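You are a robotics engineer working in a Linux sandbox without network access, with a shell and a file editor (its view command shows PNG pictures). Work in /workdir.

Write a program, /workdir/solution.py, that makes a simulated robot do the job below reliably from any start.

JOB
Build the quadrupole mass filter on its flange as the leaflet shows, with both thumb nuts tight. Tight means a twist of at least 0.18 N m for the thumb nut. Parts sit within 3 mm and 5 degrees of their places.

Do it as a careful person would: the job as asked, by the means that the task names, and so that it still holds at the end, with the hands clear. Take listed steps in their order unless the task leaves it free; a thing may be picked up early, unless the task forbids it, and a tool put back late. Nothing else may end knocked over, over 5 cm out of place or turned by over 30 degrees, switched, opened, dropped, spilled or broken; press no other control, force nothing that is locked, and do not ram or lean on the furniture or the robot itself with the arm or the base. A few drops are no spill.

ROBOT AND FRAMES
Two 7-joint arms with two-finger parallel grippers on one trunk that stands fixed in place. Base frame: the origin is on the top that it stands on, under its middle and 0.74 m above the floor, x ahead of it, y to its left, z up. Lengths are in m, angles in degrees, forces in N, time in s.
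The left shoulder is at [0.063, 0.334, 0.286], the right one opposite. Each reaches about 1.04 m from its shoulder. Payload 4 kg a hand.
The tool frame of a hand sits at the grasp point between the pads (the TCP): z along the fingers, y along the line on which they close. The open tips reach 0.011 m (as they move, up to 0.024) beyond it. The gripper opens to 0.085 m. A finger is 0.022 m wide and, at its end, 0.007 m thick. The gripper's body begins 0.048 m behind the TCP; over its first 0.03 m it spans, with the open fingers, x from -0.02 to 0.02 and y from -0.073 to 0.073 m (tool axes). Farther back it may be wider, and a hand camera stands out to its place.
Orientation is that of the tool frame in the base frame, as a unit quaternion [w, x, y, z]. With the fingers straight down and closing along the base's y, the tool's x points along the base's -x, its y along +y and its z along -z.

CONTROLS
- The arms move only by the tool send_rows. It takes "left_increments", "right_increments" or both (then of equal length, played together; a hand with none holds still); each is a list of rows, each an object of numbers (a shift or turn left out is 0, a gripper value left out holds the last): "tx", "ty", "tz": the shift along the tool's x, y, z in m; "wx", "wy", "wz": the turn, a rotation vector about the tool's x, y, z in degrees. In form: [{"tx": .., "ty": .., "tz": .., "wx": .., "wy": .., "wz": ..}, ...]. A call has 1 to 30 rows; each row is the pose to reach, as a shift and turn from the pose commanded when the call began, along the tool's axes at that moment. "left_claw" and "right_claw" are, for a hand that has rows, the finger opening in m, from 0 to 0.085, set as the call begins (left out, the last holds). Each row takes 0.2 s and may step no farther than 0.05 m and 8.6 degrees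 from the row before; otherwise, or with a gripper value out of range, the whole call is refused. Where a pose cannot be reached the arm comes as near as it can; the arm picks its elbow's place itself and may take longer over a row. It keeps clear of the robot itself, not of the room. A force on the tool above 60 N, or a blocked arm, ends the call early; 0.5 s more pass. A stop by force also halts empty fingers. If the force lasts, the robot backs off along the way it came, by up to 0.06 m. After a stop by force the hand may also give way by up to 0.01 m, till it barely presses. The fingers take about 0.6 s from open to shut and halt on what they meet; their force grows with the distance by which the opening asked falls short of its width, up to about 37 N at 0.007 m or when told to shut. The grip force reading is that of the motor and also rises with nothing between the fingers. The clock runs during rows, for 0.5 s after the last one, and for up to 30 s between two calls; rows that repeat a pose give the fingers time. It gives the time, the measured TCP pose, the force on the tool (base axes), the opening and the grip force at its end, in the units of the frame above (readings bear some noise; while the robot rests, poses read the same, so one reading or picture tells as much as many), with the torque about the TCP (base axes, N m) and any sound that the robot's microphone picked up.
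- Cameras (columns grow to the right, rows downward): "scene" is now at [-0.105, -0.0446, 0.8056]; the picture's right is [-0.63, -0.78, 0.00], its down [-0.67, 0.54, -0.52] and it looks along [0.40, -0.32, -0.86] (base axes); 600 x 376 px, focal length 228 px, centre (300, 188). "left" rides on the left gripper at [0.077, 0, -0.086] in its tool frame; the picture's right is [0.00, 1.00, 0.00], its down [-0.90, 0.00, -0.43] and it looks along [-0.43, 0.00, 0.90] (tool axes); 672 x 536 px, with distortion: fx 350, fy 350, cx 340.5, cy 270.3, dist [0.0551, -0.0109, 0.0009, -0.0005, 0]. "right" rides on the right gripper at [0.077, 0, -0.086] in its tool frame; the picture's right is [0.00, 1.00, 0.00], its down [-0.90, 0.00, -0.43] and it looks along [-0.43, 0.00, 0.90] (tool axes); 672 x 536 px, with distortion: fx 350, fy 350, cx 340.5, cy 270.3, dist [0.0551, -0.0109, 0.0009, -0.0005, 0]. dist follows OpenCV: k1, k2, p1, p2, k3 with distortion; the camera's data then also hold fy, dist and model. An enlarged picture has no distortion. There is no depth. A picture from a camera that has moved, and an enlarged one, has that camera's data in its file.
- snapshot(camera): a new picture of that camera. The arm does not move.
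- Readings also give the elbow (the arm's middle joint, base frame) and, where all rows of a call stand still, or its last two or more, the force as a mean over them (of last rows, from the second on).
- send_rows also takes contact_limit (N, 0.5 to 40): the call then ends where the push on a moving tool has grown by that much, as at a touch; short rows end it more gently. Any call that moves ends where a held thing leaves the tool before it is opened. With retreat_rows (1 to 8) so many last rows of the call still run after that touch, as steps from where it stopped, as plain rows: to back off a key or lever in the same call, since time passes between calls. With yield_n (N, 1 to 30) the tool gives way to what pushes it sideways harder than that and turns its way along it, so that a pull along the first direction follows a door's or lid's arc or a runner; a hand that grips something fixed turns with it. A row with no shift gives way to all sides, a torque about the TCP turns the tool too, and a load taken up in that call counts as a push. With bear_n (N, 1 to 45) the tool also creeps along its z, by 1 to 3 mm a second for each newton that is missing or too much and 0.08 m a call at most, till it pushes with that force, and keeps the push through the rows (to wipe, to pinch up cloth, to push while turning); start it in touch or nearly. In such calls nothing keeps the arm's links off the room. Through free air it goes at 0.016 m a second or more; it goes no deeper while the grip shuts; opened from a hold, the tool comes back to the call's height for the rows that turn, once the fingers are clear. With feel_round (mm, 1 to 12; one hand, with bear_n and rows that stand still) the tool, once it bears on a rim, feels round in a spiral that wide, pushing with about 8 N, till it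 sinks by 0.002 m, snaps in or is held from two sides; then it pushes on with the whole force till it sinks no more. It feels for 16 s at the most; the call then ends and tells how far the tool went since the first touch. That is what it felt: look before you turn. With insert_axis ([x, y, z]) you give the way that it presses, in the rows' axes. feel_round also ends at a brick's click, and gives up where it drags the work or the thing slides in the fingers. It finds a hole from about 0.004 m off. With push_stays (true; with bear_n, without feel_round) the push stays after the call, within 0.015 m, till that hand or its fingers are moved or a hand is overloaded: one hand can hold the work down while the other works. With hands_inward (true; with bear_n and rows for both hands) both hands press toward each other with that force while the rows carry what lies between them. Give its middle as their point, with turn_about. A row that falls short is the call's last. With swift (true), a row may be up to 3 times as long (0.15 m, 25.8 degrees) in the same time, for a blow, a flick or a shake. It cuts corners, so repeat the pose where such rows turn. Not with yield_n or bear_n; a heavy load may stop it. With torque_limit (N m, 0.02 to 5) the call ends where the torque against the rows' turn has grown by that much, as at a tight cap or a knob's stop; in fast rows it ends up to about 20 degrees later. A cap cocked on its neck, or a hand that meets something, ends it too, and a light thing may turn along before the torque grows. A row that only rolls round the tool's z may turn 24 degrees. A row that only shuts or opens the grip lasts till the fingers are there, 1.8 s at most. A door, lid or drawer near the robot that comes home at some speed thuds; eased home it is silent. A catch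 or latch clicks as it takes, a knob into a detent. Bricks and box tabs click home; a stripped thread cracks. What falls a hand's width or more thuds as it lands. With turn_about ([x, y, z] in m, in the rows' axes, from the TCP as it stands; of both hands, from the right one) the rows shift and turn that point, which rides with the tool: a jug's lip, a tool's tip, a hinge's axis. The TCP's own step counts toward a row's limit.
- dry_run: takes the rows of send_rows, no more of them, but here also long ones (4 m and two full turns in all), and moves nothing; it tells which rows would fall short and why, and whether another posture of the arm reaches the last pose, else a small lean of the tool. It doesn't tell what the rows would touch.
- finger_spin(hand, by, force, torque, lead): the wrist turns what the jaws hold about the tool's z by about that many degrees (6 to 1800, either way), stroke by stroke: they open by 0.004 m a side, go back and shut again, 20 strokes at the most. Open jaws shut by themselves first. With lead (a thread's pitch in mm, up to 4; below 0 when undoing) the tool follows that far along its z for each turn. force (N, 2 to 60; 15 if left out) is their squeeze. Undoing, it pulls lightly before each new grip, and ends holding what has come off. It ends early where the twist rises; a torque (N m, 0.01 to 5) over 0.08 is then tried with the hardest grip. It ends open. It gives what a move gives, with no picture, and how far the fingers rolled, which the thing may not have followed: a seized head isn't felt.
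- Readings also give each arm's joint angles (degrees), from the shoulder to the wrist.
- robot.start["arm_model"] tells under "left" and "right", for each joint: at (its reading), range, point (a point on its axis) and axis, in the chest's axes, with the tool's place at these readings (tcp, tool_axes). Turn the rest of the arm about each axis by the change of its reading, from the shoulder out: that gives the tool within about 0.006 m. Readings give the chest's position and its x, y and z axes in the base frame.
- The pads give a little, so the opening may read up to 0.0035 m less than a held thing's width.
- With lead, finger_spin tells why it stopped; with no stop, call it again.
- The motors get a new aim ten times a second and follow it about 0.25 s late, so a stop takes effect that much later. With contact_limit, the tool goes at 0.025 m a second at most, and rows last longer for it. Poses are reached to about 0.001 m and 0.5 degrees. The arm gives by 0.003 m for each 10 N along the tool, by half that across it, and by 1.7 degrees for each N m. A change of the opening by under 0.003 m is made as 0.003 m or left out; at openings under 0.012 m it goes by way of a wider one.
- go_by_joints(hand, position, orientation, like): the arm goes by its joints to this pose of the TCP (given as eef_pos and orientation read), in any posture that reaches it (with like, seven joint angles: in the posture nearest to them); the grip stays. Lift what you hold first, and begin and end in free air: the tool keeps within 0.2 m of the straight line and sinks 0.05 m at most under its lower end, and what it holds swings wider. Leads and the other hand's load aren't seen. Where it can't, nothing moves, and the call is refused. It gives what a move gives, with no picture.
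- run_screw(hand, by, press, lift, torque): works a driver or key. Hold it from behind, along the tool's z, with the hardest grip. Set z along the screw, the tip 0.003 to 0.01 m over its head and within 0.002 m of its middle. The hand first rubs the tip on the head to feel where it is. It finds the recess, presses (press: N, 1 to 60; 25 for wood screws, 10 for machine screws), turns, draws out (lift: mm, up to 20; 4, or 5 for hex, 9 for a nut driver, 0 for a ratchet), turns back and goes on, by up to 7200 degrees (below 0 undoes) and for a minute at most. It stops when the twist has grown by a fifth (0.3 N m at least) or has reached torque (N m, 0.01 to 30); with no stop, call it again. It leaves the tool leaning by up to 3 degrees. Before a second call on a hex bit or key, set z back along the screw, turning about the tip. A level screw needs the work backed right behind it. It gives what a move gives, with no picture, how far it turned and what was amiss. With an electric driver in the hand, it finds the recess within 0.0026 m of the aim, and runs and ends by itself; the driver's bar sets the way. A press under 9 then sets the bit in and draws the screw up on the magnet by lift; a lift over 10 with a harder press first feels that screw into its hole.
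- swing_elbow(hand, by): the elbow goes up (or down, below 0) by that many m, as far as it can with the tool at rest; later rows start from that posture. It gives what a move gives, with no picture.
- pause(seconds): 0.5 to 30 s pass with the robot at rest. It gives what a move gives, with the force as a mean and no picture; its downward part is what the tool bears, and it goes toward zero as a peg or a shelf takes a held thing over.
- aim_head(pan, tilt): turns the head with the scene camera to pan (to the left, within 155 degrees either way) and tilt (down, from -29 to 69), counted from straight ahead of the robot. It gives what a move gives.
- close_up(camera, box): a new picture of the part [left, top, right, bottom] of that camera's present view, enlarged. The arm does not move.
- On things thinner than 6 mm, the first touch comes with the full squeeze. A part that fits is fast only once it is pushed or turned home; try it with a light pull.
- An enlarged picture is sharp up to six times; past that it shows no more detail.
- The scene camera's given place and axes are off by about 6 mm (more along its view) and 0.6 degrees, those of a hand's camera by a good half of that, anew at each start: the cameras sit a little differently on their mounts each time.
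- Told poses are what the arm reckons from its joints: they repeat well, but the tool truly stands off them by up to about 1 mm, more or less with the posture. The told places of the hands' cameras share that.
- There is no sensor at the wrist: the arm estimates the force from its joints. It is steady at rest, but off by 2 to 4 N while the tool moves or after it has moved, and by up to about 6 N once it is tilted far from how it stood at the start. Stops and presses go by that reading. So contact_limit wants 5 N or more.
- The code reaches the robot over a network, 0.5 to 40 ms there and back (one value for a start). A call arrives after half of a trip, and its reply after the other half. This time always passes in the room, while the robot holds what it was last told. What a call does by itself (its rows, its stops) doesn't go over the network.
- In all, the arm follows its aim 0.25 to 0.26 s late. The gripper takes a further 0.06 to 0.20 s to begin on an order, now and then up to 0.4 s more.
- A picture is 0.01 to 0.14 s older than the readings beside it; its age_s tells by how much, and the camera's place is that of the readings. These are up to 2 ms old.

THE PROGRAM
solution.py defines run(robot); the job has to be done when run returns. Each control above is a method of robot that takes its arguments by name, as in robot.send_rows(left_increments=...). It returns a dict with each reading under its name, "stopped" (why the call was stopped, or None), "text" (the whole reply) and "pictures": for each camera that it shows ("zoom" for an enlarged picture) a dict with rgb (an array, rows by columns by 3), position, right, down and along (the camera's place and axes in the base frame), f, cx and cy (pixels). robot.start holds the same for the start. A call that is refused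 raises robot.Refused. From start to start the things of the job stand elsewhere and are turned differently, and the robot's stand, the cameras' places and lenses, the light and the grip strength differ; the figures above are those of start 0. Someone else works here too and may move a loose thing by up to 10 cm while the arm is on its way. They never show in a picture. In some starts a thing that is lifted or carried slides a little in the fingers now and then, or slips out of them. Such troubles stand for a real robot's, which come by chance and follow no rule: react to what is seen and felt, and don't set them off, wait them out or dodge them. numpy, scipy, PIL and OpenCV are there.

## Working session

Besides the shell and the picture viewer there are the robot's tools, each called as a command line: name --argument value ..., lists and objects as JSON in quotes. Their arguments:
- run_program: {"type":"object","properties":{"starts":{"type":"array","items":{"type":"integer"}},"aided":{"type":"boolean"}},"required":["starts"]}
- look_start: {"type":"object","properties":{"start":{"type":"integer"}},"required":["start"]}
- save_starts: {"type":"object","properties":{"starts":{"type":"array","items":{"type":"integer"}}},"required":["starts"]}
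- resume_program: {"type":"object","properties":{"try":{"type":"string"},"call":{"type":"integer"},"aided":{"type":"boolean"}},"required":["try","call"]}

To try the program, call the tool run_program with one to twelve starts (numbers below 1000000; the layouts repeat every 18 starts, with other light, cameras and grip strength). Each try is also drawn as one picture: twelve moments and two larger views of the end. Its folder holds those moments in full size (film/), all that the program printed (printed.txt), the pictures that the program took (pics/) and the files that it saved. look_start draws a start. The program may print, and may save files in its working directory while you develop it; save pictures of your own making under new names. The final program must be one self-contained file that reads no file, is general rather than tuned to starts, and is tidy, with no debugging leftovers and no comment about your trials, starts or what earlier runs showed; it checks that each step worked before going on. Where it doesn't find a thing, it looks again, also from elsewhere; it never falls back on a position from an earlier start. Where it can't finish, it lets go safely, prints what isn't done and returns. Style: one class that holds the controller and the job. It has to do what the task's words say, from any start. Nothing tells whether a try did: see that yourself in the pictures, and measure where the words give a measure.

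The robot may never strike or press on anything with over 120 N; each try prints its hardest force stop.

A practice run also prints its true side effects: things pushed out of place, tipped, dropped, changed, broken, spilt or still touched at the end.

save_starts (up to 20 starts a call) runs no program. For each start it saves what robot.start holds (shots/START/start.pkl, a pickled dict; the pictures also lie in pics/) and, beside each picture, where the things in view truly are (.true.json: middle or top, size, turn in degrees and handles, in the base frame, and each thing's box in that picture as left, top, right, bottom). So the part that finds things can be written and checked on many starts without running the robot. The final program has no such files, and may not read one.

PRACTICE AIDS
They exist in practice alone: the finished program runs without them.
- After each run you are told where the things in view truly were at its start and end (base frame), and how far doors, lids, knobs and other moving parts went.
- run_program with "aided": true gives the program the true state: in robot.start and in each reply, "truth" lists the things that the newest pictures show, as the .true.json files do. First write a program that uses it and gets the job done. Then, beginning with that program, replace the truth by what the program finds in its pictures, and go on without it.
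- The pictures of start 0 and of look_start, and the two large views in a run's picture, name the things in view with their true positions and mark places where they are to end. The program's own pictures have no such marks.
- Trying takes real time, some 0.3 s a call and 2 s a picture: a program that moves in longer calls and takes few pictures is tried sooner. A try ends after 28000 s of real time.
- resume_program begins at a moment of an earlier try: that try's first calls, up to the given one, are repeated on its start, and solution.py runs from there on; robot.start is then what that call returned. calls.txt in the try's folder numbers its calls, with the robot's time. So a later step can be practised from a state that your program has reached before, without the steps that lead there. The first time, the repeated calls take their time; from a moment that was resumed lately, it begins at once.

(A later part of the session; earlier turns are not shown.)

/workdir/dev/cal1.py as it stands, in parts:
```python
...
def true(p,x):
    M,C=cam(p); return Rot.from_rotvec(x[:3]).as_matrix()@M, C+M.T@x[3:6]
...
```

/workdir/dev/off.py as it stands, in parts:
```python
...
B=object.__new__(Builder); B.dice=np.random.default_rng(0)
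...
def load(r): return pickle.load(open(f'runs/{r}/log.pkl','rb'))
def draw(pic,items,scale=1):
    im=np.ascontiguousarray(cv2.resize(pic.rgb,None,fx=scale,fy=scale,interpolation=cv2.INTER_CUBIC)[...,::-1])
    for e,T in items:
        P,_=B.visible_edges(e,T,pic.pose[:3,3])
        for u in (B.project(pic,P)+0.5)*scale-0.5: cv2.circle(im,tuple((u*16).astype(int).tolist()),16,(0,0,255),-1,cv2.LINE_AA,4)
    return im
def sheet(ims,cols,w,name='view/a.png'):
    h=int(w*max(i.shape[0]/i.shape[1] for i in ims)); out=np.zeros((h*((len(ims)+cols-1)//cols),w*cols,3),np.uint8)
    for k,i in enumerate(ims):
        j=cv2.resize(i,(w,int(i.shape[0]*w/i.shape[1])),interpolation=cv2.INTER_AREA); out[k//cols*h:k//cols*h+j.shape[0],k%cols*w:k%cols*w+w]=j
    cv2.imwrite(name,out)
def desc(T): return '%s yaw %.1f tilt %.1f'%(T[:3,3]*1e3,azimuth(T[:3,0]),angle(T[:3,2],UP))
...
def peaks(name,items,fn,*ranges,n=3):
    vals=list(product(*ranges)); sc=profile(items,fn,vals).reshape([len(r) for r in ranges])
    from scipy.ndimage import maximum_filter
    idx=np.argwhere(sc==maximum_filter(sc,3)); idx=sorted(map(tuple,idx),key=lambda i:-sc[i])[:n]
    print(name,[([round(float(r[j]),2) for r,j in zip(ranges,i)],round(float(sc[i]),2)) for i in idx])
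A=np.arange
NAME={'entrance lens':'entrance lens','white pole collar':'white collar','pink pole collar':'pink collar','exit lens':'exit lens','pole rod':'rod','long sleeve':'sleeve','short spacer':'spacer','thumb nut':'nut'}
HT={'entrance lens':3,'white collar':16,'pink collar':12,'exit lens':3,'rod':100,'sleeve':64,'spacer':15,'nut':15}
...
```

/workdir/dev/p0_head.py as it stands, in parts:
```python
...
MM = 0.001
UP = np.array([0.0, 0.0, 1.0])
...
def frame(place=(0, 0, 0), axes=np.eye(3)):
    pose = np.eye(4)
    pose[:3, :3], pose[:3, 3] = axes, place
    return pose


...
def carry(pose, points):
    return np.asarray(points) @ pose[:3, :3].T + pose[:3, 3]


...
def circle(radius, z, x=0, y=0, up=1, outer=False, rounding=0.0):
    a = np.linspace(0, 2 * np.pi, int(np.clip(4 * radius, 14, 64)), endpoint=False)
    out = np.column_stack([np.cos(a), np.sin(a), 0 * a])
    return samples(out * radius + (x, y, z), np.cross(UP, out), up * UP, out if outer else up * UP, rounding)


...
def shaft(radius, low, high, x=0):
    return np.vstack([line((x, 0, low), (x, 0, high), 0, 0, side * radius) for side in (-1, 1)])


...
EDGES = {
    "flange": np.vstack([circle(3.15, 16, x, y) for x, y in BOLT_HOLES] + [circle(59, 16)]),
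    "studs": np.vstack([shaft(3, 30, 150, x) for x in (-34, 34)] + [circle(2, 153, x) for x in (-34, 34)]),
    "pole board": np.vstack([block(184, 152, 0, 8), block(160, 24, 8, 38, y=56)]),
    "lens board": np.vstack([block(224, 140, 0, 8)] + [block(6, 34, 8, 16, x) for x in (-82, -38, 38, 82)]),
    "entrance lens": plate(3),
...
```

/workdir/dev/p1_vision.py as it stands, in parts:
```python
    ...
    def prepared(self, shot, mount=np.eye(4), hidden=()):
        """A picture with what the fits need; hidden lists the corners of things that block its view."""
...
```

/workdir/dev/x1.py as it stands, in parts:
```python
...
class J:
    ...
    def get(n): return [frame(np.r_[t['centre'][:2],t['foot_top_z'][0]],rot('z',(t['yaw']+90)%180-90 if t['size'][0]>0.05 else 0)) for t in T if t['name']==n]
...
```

View /workdir/view/a.png

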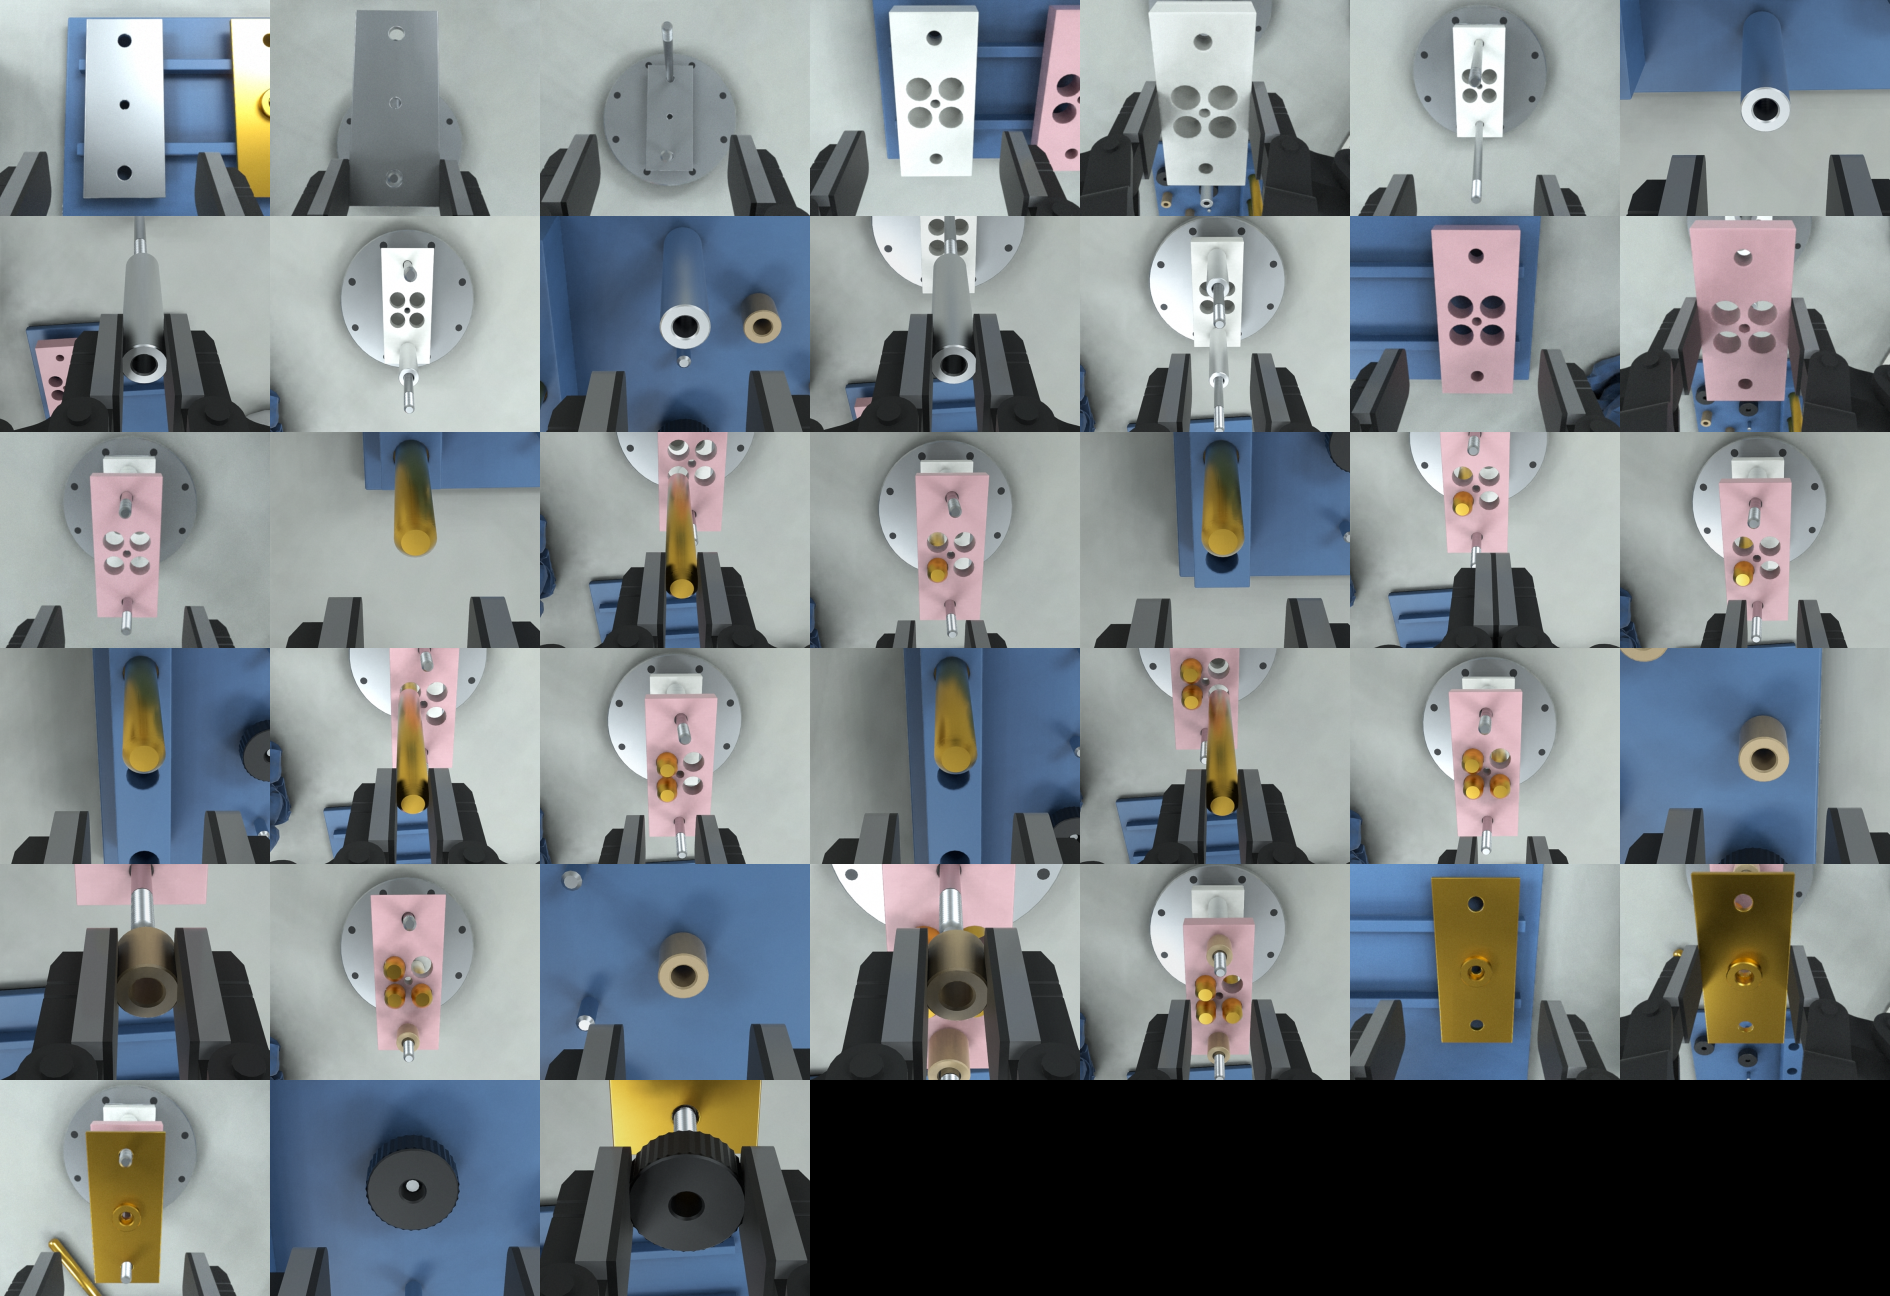

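```bash
cd /workdir; cat > dev/o2.py <<'E'
exec(open('/workdir/dev/off.py').read())
L=load('012_start16')
def tcp(e):
    w,x,y,z=e[2][e[1]+'_orientation']; return frame(e[2][e[1]+'_eef_pos'],Rotation.from_quat([x,y,z,w]).as_matrix())
kinds={6:'sleeve',9:'sleeve',15:'rod',18:'rod',21:'rod',24:'rod',27:'spacer',30:'spacer',36:'nut'}
dep={'sleeve':14,'rod':9,'spacer':11,'nut':10}
items={}; ims=[]
for i,k in kinds.items():
    for j,dz in((i,.05),(i+1,0)):
        if j==19: continue
        e=L[j]; pic=B.prepared(e[3]); T=tcp(e); top=T[:3,3]+UP*(dep[k]*MM-.0243-dz)
        P=frame(top-UP*HT[k]*MM); f=B.fit(pic,EDGES[k],P,(2,2,2),(1,1,.1),pivot=top); f=B.fit(pic,EDGES[k],f.pose,(1,1,2),(1,1,.1),pivot=top)
        print(j,k,'%.2f'%f.support,desc(f.pose),(carry(f.pose,UP*HT[k]*MM)-top)*1e3); items.setdefault(k,[]).append((pic,f.pose)); ims.append(draw(pic,[(EDGES[k],f.pose)]))
sheet(ims,5,380)
pickle.dump(items,open('/tmp/items.pkl','wb'))
E
python3 dev/o2.py
```

```text
6 sleeve 0.78 [ 584.59 -195.3     9.3 ] yaw -0.0 tilt 0.5 [-1.09 -2.7   1.3 ]
7 sleeve 0.75 [ 345.16 -192.88  162.7 ] yaw 0.0 tilt 0.3 [-1.05 -2.37  1.7 ]
9 sleeve 0.83 [ 716.99 -193.32   10.41] yaw -0.0 tilt 0.3 [-0.79 -2.39  2.81]
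10 sleeve 0.74 [ 413.49 -191.75  162.68] yaw -0.0 tilt 0.7 [-0.48 -2.82  1.97]
15 rod 0.68 [ 583.73 -138.99    9.48] yaw -0.0 tilt 0.3 [-0.31 -3.15  2.08]
16 rod 0.76 [ 371.51 -184.22  128.38] yaw -0.0 tilt 0.1 [-0.95 -2.53  1.78]
18 rod 0.79 [ 627.51 -138.42    9.79] yaw -0.0 tilt 0.2 [-0.42 -1.14  0.69]
21 rod 0.77 [ 671.89 -137.77    9.61] yaw -0.0 tilt 0.3 [-0.88 -2.33  1.81]
22 rod 0.72 [ 387.28 -183.34  128.5 ] yaw -0.0 tilt 0.5 [-0.97 -2.41  1.7 ]
24 rod 0.79 [ 715.94 -137.01    9.7 ] yaw -0.0 tilt 0.3 [-0.15 -3.06  2.1 ]
25 rod 0.71 [ 372.61 -200.3   128.94] yaw 0.0 tilt 0.7 [-1.14 -2.49  1.73]
27 spacer 0.83 [ 654.92 -253.29   10.38] yaw -0.0 tilt 0.4 [-0.98 -2.84  1.98]
28 spacer 0.68 [ 345.44 -193.11  163.61] yaw 0.0 tilt 0.2 [-0.82 -2.6   2.21]
30 spacer 0.82 [ 690.14 -222.96   10.38] yaw -0.0 tilt 0.4 [-1.54 -2.11  1.68]
31 spacer 0.78 [ 413.04 -193.31  163.58] yaw 0.0 tilt 0.7 [-1.45 -2.19  2.58]
36 nut 0.74 [ 627.94 -194.74    8.89] yaw -0.0 tilt 0.6 [-1.07 -1.53  0.99]
37 nut 0.80 [ 343.78 -192.17  160.23] yaw -0.0 tilt 0.4 [-2.53 -2.31  0.02]
```

View /workdir/view/a.png

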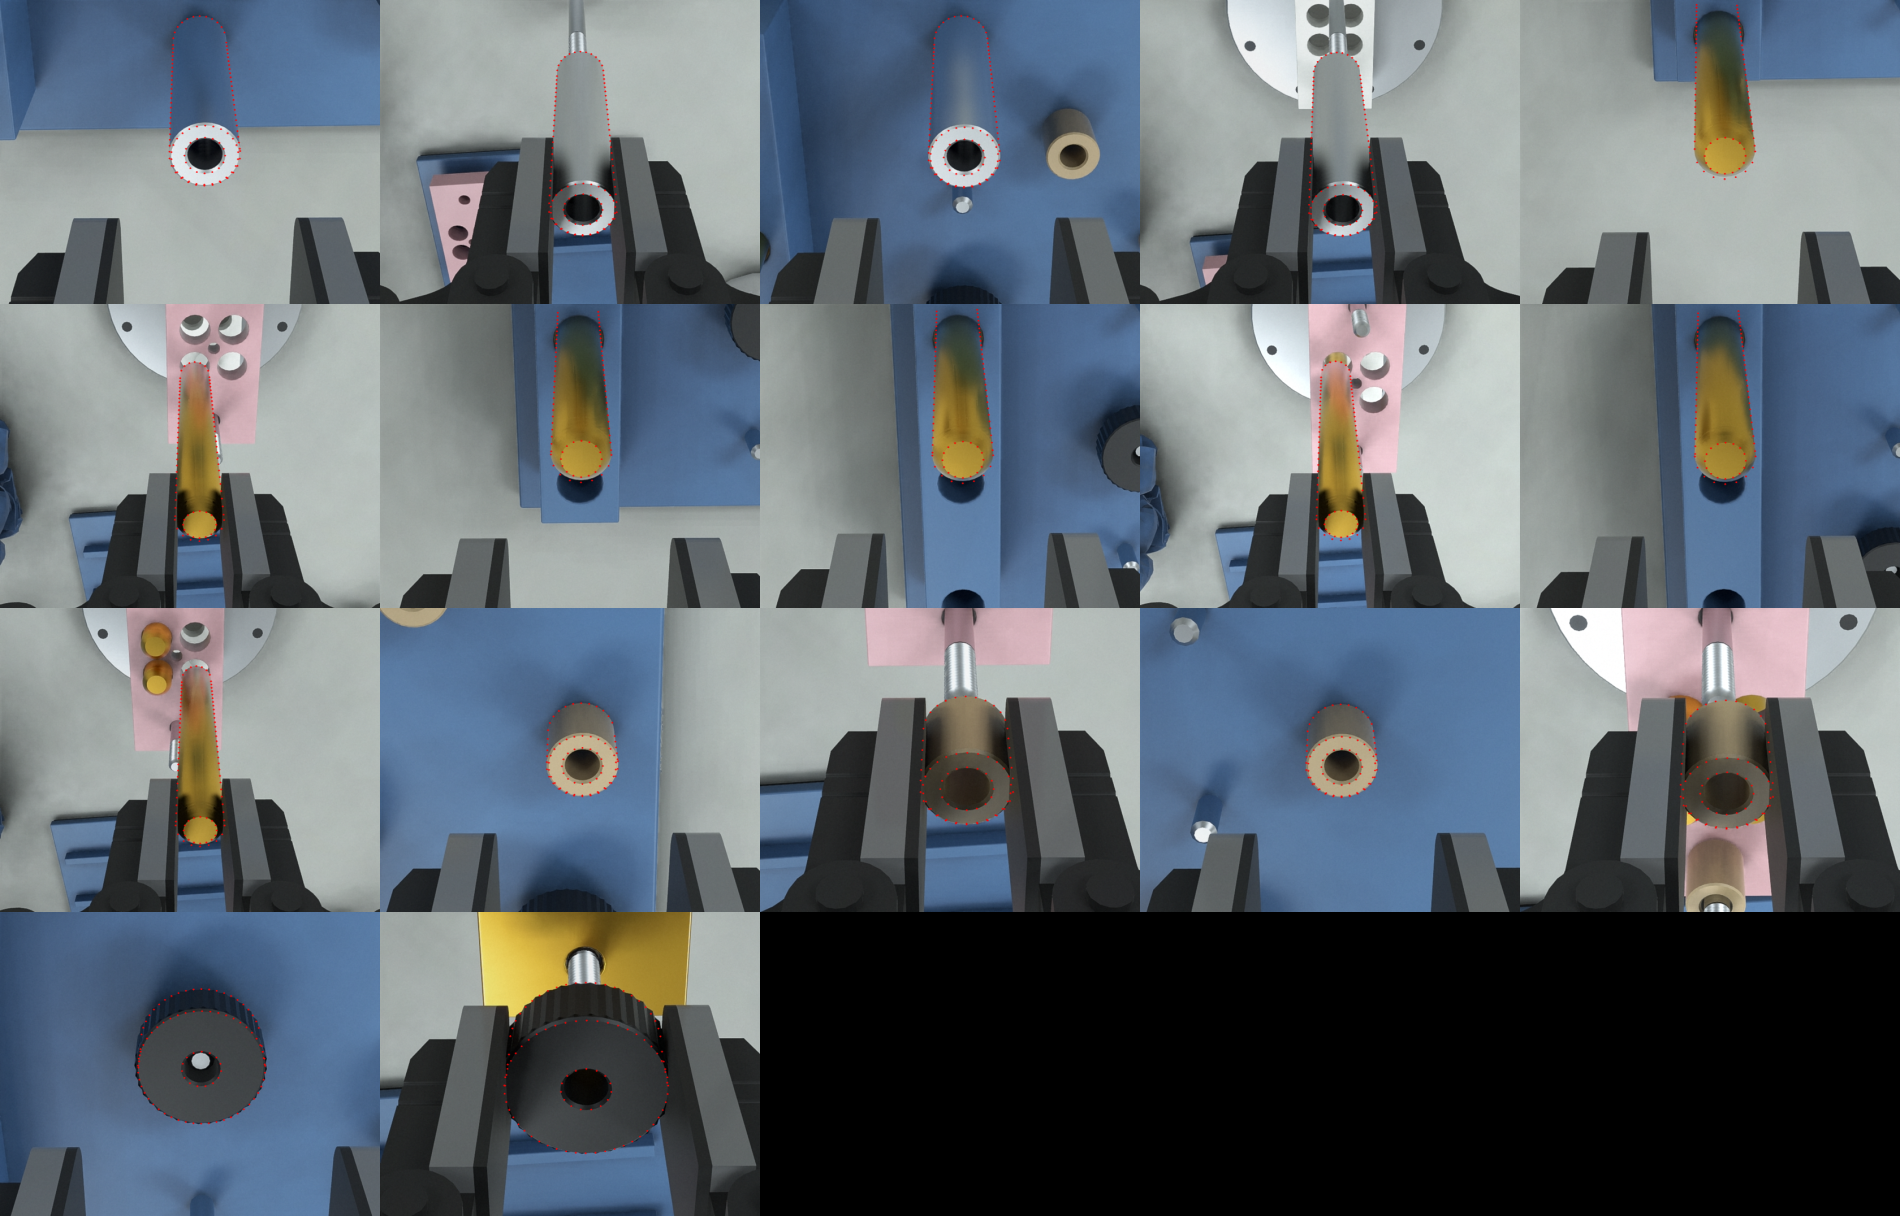

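```bash
cd /workdir; cat > dev/o3.py <<'E'
exec(open('/workdir/dev/off.py').read())
it=pickle.load(open('/tmp/items.pkl','rb'))
peaks('nut top r',it['nut'],lambda r:circle(r,15),A(3,13.5,.1),n=5)
peaks('nut low z',it['nut'],lambda z:circle(12.7,z,up=-1,outer=True),A(0,14,.25),n=3)
peaks('rod top r',it['rod'],lambda r:circle(r,100),A(3,7,.1),n=3)
peaks('rod rim z',it['rod'],lambda z:circle(6,z),A(95,100,.1),n=3)
peaks('rod shaft',it['rod'],lambda r:shaft(r,40,97),A(5.5,6.5,.05),n=2)
peaks('sleeve top',it['sleeve'],lambda r:circle(r,64),A(3,7.5,.05),n=4)
peaks('spacer top',it['spacer'],lambda r:circle(r,15),A(3,7.5,.05),n=4)
import json
for s in range(18):
    d={}
    for f in glob.glob(f'shots/{s}/pics/*.true.json'):
        for t in json.load(open(f))['things']:
            if t['name'] not in NAME and 'board' not in t['name'] and 'flange' not in t['name']: d[t['name']]=([int(v*1000) for v in t['centre']],[int(v*1000) for v in t['size']],t.get('yaw'))
    st=pickle.load(open(f'shots/{s}/start.pkl','rb'))
    print(s,d,np.array(st['left_eef_pos']),np.array(st['right_eef_pos']),st['head pan, tilt'])
print(st.keys()); print(st['left_orientation'],st['arm_model']['left'].keys()); print({k:v for k,v in st['pictures']['left'].items() if k!='rgb'}); print(st['arm_model']['left'])
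E
python3 dev/o3.py
```

```text
nut top r [([12.6], 0.57), ([3.9], 0.54), ([3.0], 0.31), ([13.1], 0.23), ([10.1], 0.04)]
nut low z [([13.75], 0.39), ([4.25], 0.36), ([12.5], 0.14)]
rod top r [([4.1], 0.61), ([4.8], 0.16), ([6.1], 0.09)]
rod rim z [([97.6], 0.41), ([96.3], 0.24), ([95.5], 0.14)]
rod shaft [([6.0], 0.73), ([5.6], 0.06)]
sleeve top [([3.95], 0.67), ([6.65], 0.65), ([3.15], 0.33), ([7.2], 0.21)]
spacer top [([3.95], 0.53), ([6.65], 0.51), ([3.2], 0.27), ([7.2], 0.24)]
0 {'quadrupole leaflet': ([637, 151, 133], [420, 193, 265], -13.0)} [ 0.54 -0.04  0.29] [ 0.45 -0.44  0.26] [-39.0, 59.0]Traceback (most recent call last):
  File "/workdir/dev/o3.py", line 15, in <module>
    if t['name'] not in NAME and 'board' not in t['name'] and 'flange' not in t['name']: d[t['name']]=([int(v*1000) for v in t['centre']],[int(v*1000) for v in t['size']],t.get('yaw'))
                                                                                                                                                                ~^^^^^^^^
KeyError: 'size'
```

```bash
cd /workdir; cat > dev/o3.py <<'E'
exec(open('/workdir/dev/off.py').read())
import json
for s in range(18):
    d={}
    for f in glob.glob(f'shots/{s}/pics/*.true.json'):
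        for t in json.load(open(f))['things']:
            if t['name'] not in NAME and 'board' not in t['name'] and 'flange' not in t['name']: d[t['name'][-8:]]=([int(v*1000) for v in t.get('centre',[])],[int(v*1000) for v in t.get('size',[])],t.get('yaw'))
    st=pickle.load(open(f'shots/{s}/start.pkl','rb'))
    print(s,d,np.array(st['left_eef_pos']),np.array(st['right_eef_pos']),st['head pan, tilt'])
print(st.keys()); print(st['left_orientation']); print({k:v for k,v in st['pictures']['left'].items() if k!='rgb'}); print(str(st['arm_model']['left'])[-600:]);print(str(st['arm_model']['right'])[-420:])
E
python3 dev/o3.py
```

```text
0 {' leaflet': ([637, 151, 133], [420, 193, 265], -13.0)} [ 0.54 -0.04  0.29] [ 0.45 -0.44  0.26] [-39.0, 59.0]
1 {' t-shirt': ([367, 42, 44], [], None), ' leaflet': ([803, 100, 133], [420, 193, 265], 20.0)} [0.54 0.02 0.3 ] [ 0.47 -0.43  0.27] [-20.5, 57.2]
2 {' leaflet': ([656, 20, 133], [420, 193, 265], -1.0)} [ 0.54 -0.08  0.3 ] [ 0.41 -0.47  0.28] [-16.8, 60.8]
3 {' t-shirt': ([267, 42, 44], [], None), ' leaflet': ([740, 44, 133], [420, 193, 265], 6.0)} [0.38 0.01 0.26] [ 0.49 -0.57  0.26] [-17.2, 61.4]
4 {' leaflet': ([678, 34, 133], [420, 193, 265], 1.0)} [0.54 0.01 0.3 ] [ 0.43 -0.44  0.32] [4.8, 63.4]
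5 {' t-shirt': ([267, 42, 44], [], None)} [0.38 0.01 0.35] [ 0.51 -0.52  0.25] [-21.3, 61.7]
6 {' t-shirt': ([367, 42, 44], [], None), ' leaflet': ([763, 96, 133], [420, 193, 265], 9.0)} [0.54 0.06 0.3 ] [ 0.42 -0.42  0.35] [-38.9, 65.3]
7 {' t-shirt': ([267, 42, 44], [], None)} [ 0.38 -0.02  0.35] [ 0.48 -0.5   0.31] [-25.6, 61.5]
8 {' t-shirt': ([267, 42, 44], [], None)} [0.38 0.   0.26] [ 0.46 -0.51  0.28] [-21.8, 61.3]
9 {' leaflet': ([748, 60, 133], [420, 193, 265], 0.0)} [0.54 0.02 0.32] [ 0.46 -0.6   0.3 ] [-24.4, 61.5]
10 {' leaflet': ([731, 42, 133], [420, 193, 265], 10.0)} [ 0.54 -0.02  0.33] [ 0.45 -0.6   0.26] [-17.1, 60.9]
11 {' t-shirt': ([367, 42, 44], [], None), ' leaflet': ([821, 62, 133], [420, 193, 265], -12.0)} [0.54 0.07 0.34] [ 0.43 -0.46  0.3 ] [-33.3, 53.6]
12 {' leaflet': ([688, 69, 133], [420, 193, 265], 13.0), ' t-shirt': ([267, 42, 44], [], None)} [0.54 0.04 0.3 ] [ 0.47 -0.6   0.28] [-33.7, 60.7]
13 {' t-shirt': ([267, 42, 44], [], None)} [ 0.38 -0.01  0.27] [ 0.37 -0.39  0.32] [-16.8, 61.0]
14 {' leaflet': ([638, 95, 133], [420, 193, 265], -5.0)} [ 0.54 -0.    0.3 ] [ 0.5  -0.52  0.29] [-35.0, 63.9]
15 {' leaflet': ([730, 24, 133], [420, 193, 265], -1.0)} [ 0.54 -0.08  0.3 ] [ 0.4  -0.52  0.31] [-28.6, 55.3]
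16 {' leaflet': ([665, 54, 133], [420, 193, 265], -15.0)} [0.54 0.03 0.35] [ 0.5  -0.51  0.28] [-24.7, 62.1]
17 {' t-shirt': ([267, 42, 44], [], None), ' leaflet': ([650, 94, 133], [420, 193, 265], 2.0)} [ 0.37 -0.05  0.24] [ 0.46 -0.46  0.27] [-23.0, 60.8]
dict_keys(['stopped', 'text', 'time', 'left_eef_pos', 'left_orientation', 'left_ft_force', 'left_wrist_torque', 'left_gripper_width', 'left_gripper_force', 'left_joint angles', 'left_elbow', 'right_eef_pos', 'right_orientation', 'right_ft_force', 'right_wrist_torque', 'right_gripper_width', 'right_gripper_force', 'right_joint angles', 'right_elbow', 'chest position', 'chest axes', 'head pan, tilt', 'pictures', 'arm_model'])
[0.0, 0.0, 1.0, 0.0]
{'position': array([ 0.3 , -0.05,  0.33]), 'right': array([-0.,  1.,  0.]), 'down': array([0.9 , 0.  , 0.43]), 'along': array([ 0.43,  0.  , -0.9 ]), 'f': 350.0, 'cx': 340.5, 'cy': 270.3, 'fy': 350.0, 'dist': array([ 0.06, -0.01,  0.  , -0.  ,  0.  ]), 'model': 'radial', 'age_s': 0.089}
0, 145.0], [-175.0, 175.0], [-117.0, 117.0], [-175.0, 175.0]], 'point': [[0.06, 0.33, -0.1283], [0.064, 0.3336, 0.0], [0.1344, 0.2654, 0.1863], [0.1952, 0.1889, 0.3727], [0.3117, 0.0306, 0.303], [0.3733, -0.0479, 0.2674], [0.3732, -0.0481, 0.1]], 'axis': [[0.0, 0.0, -1.0], [0.7408, 0.6717, 0.0], [0.3125, -0.3446, 0.8852], [0.7786, 0.6268, -0.0308], [0.5827, -0.7403, -0.3354], [0.7858, 0.6185, -0.0001], [0.0, -0.0001, -1.0]], 'slides': [False, False, False, False, False, False, False], 'tcp': [0.3732, -0.0481, -0.0421], 'tool_axes': [[-1.0, 0.0, 0.0], [0.0, 1.0, -0.0001], [0.0, -0.0001, -1.0]]}
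4565, -0.4592, 0.2896], [0.4567, -0.459, 0.1222]], 'axis': [[0.0, 0.0, 1.0], [-0.2419, 0.9703, 0.0], [-0.3319, -0.0828, -0.9397], [0.4638, 0.8531, -0.239], [-0.7889, 0.5204, 0.3269], [0.5507, 0.8347, 0.0001], [-0.0005, 0.0002, 1.0]], 'slides': [False, False, False, False, False, False, False], 'tcp': [0.4568, -0.4591, -0.0199], 'tool_axes': [[-1.0, -0.0006, -0.0005], [-0.0006, 1.0, -0.0002], [0.0005, -0.0002, -1.0]]}
```

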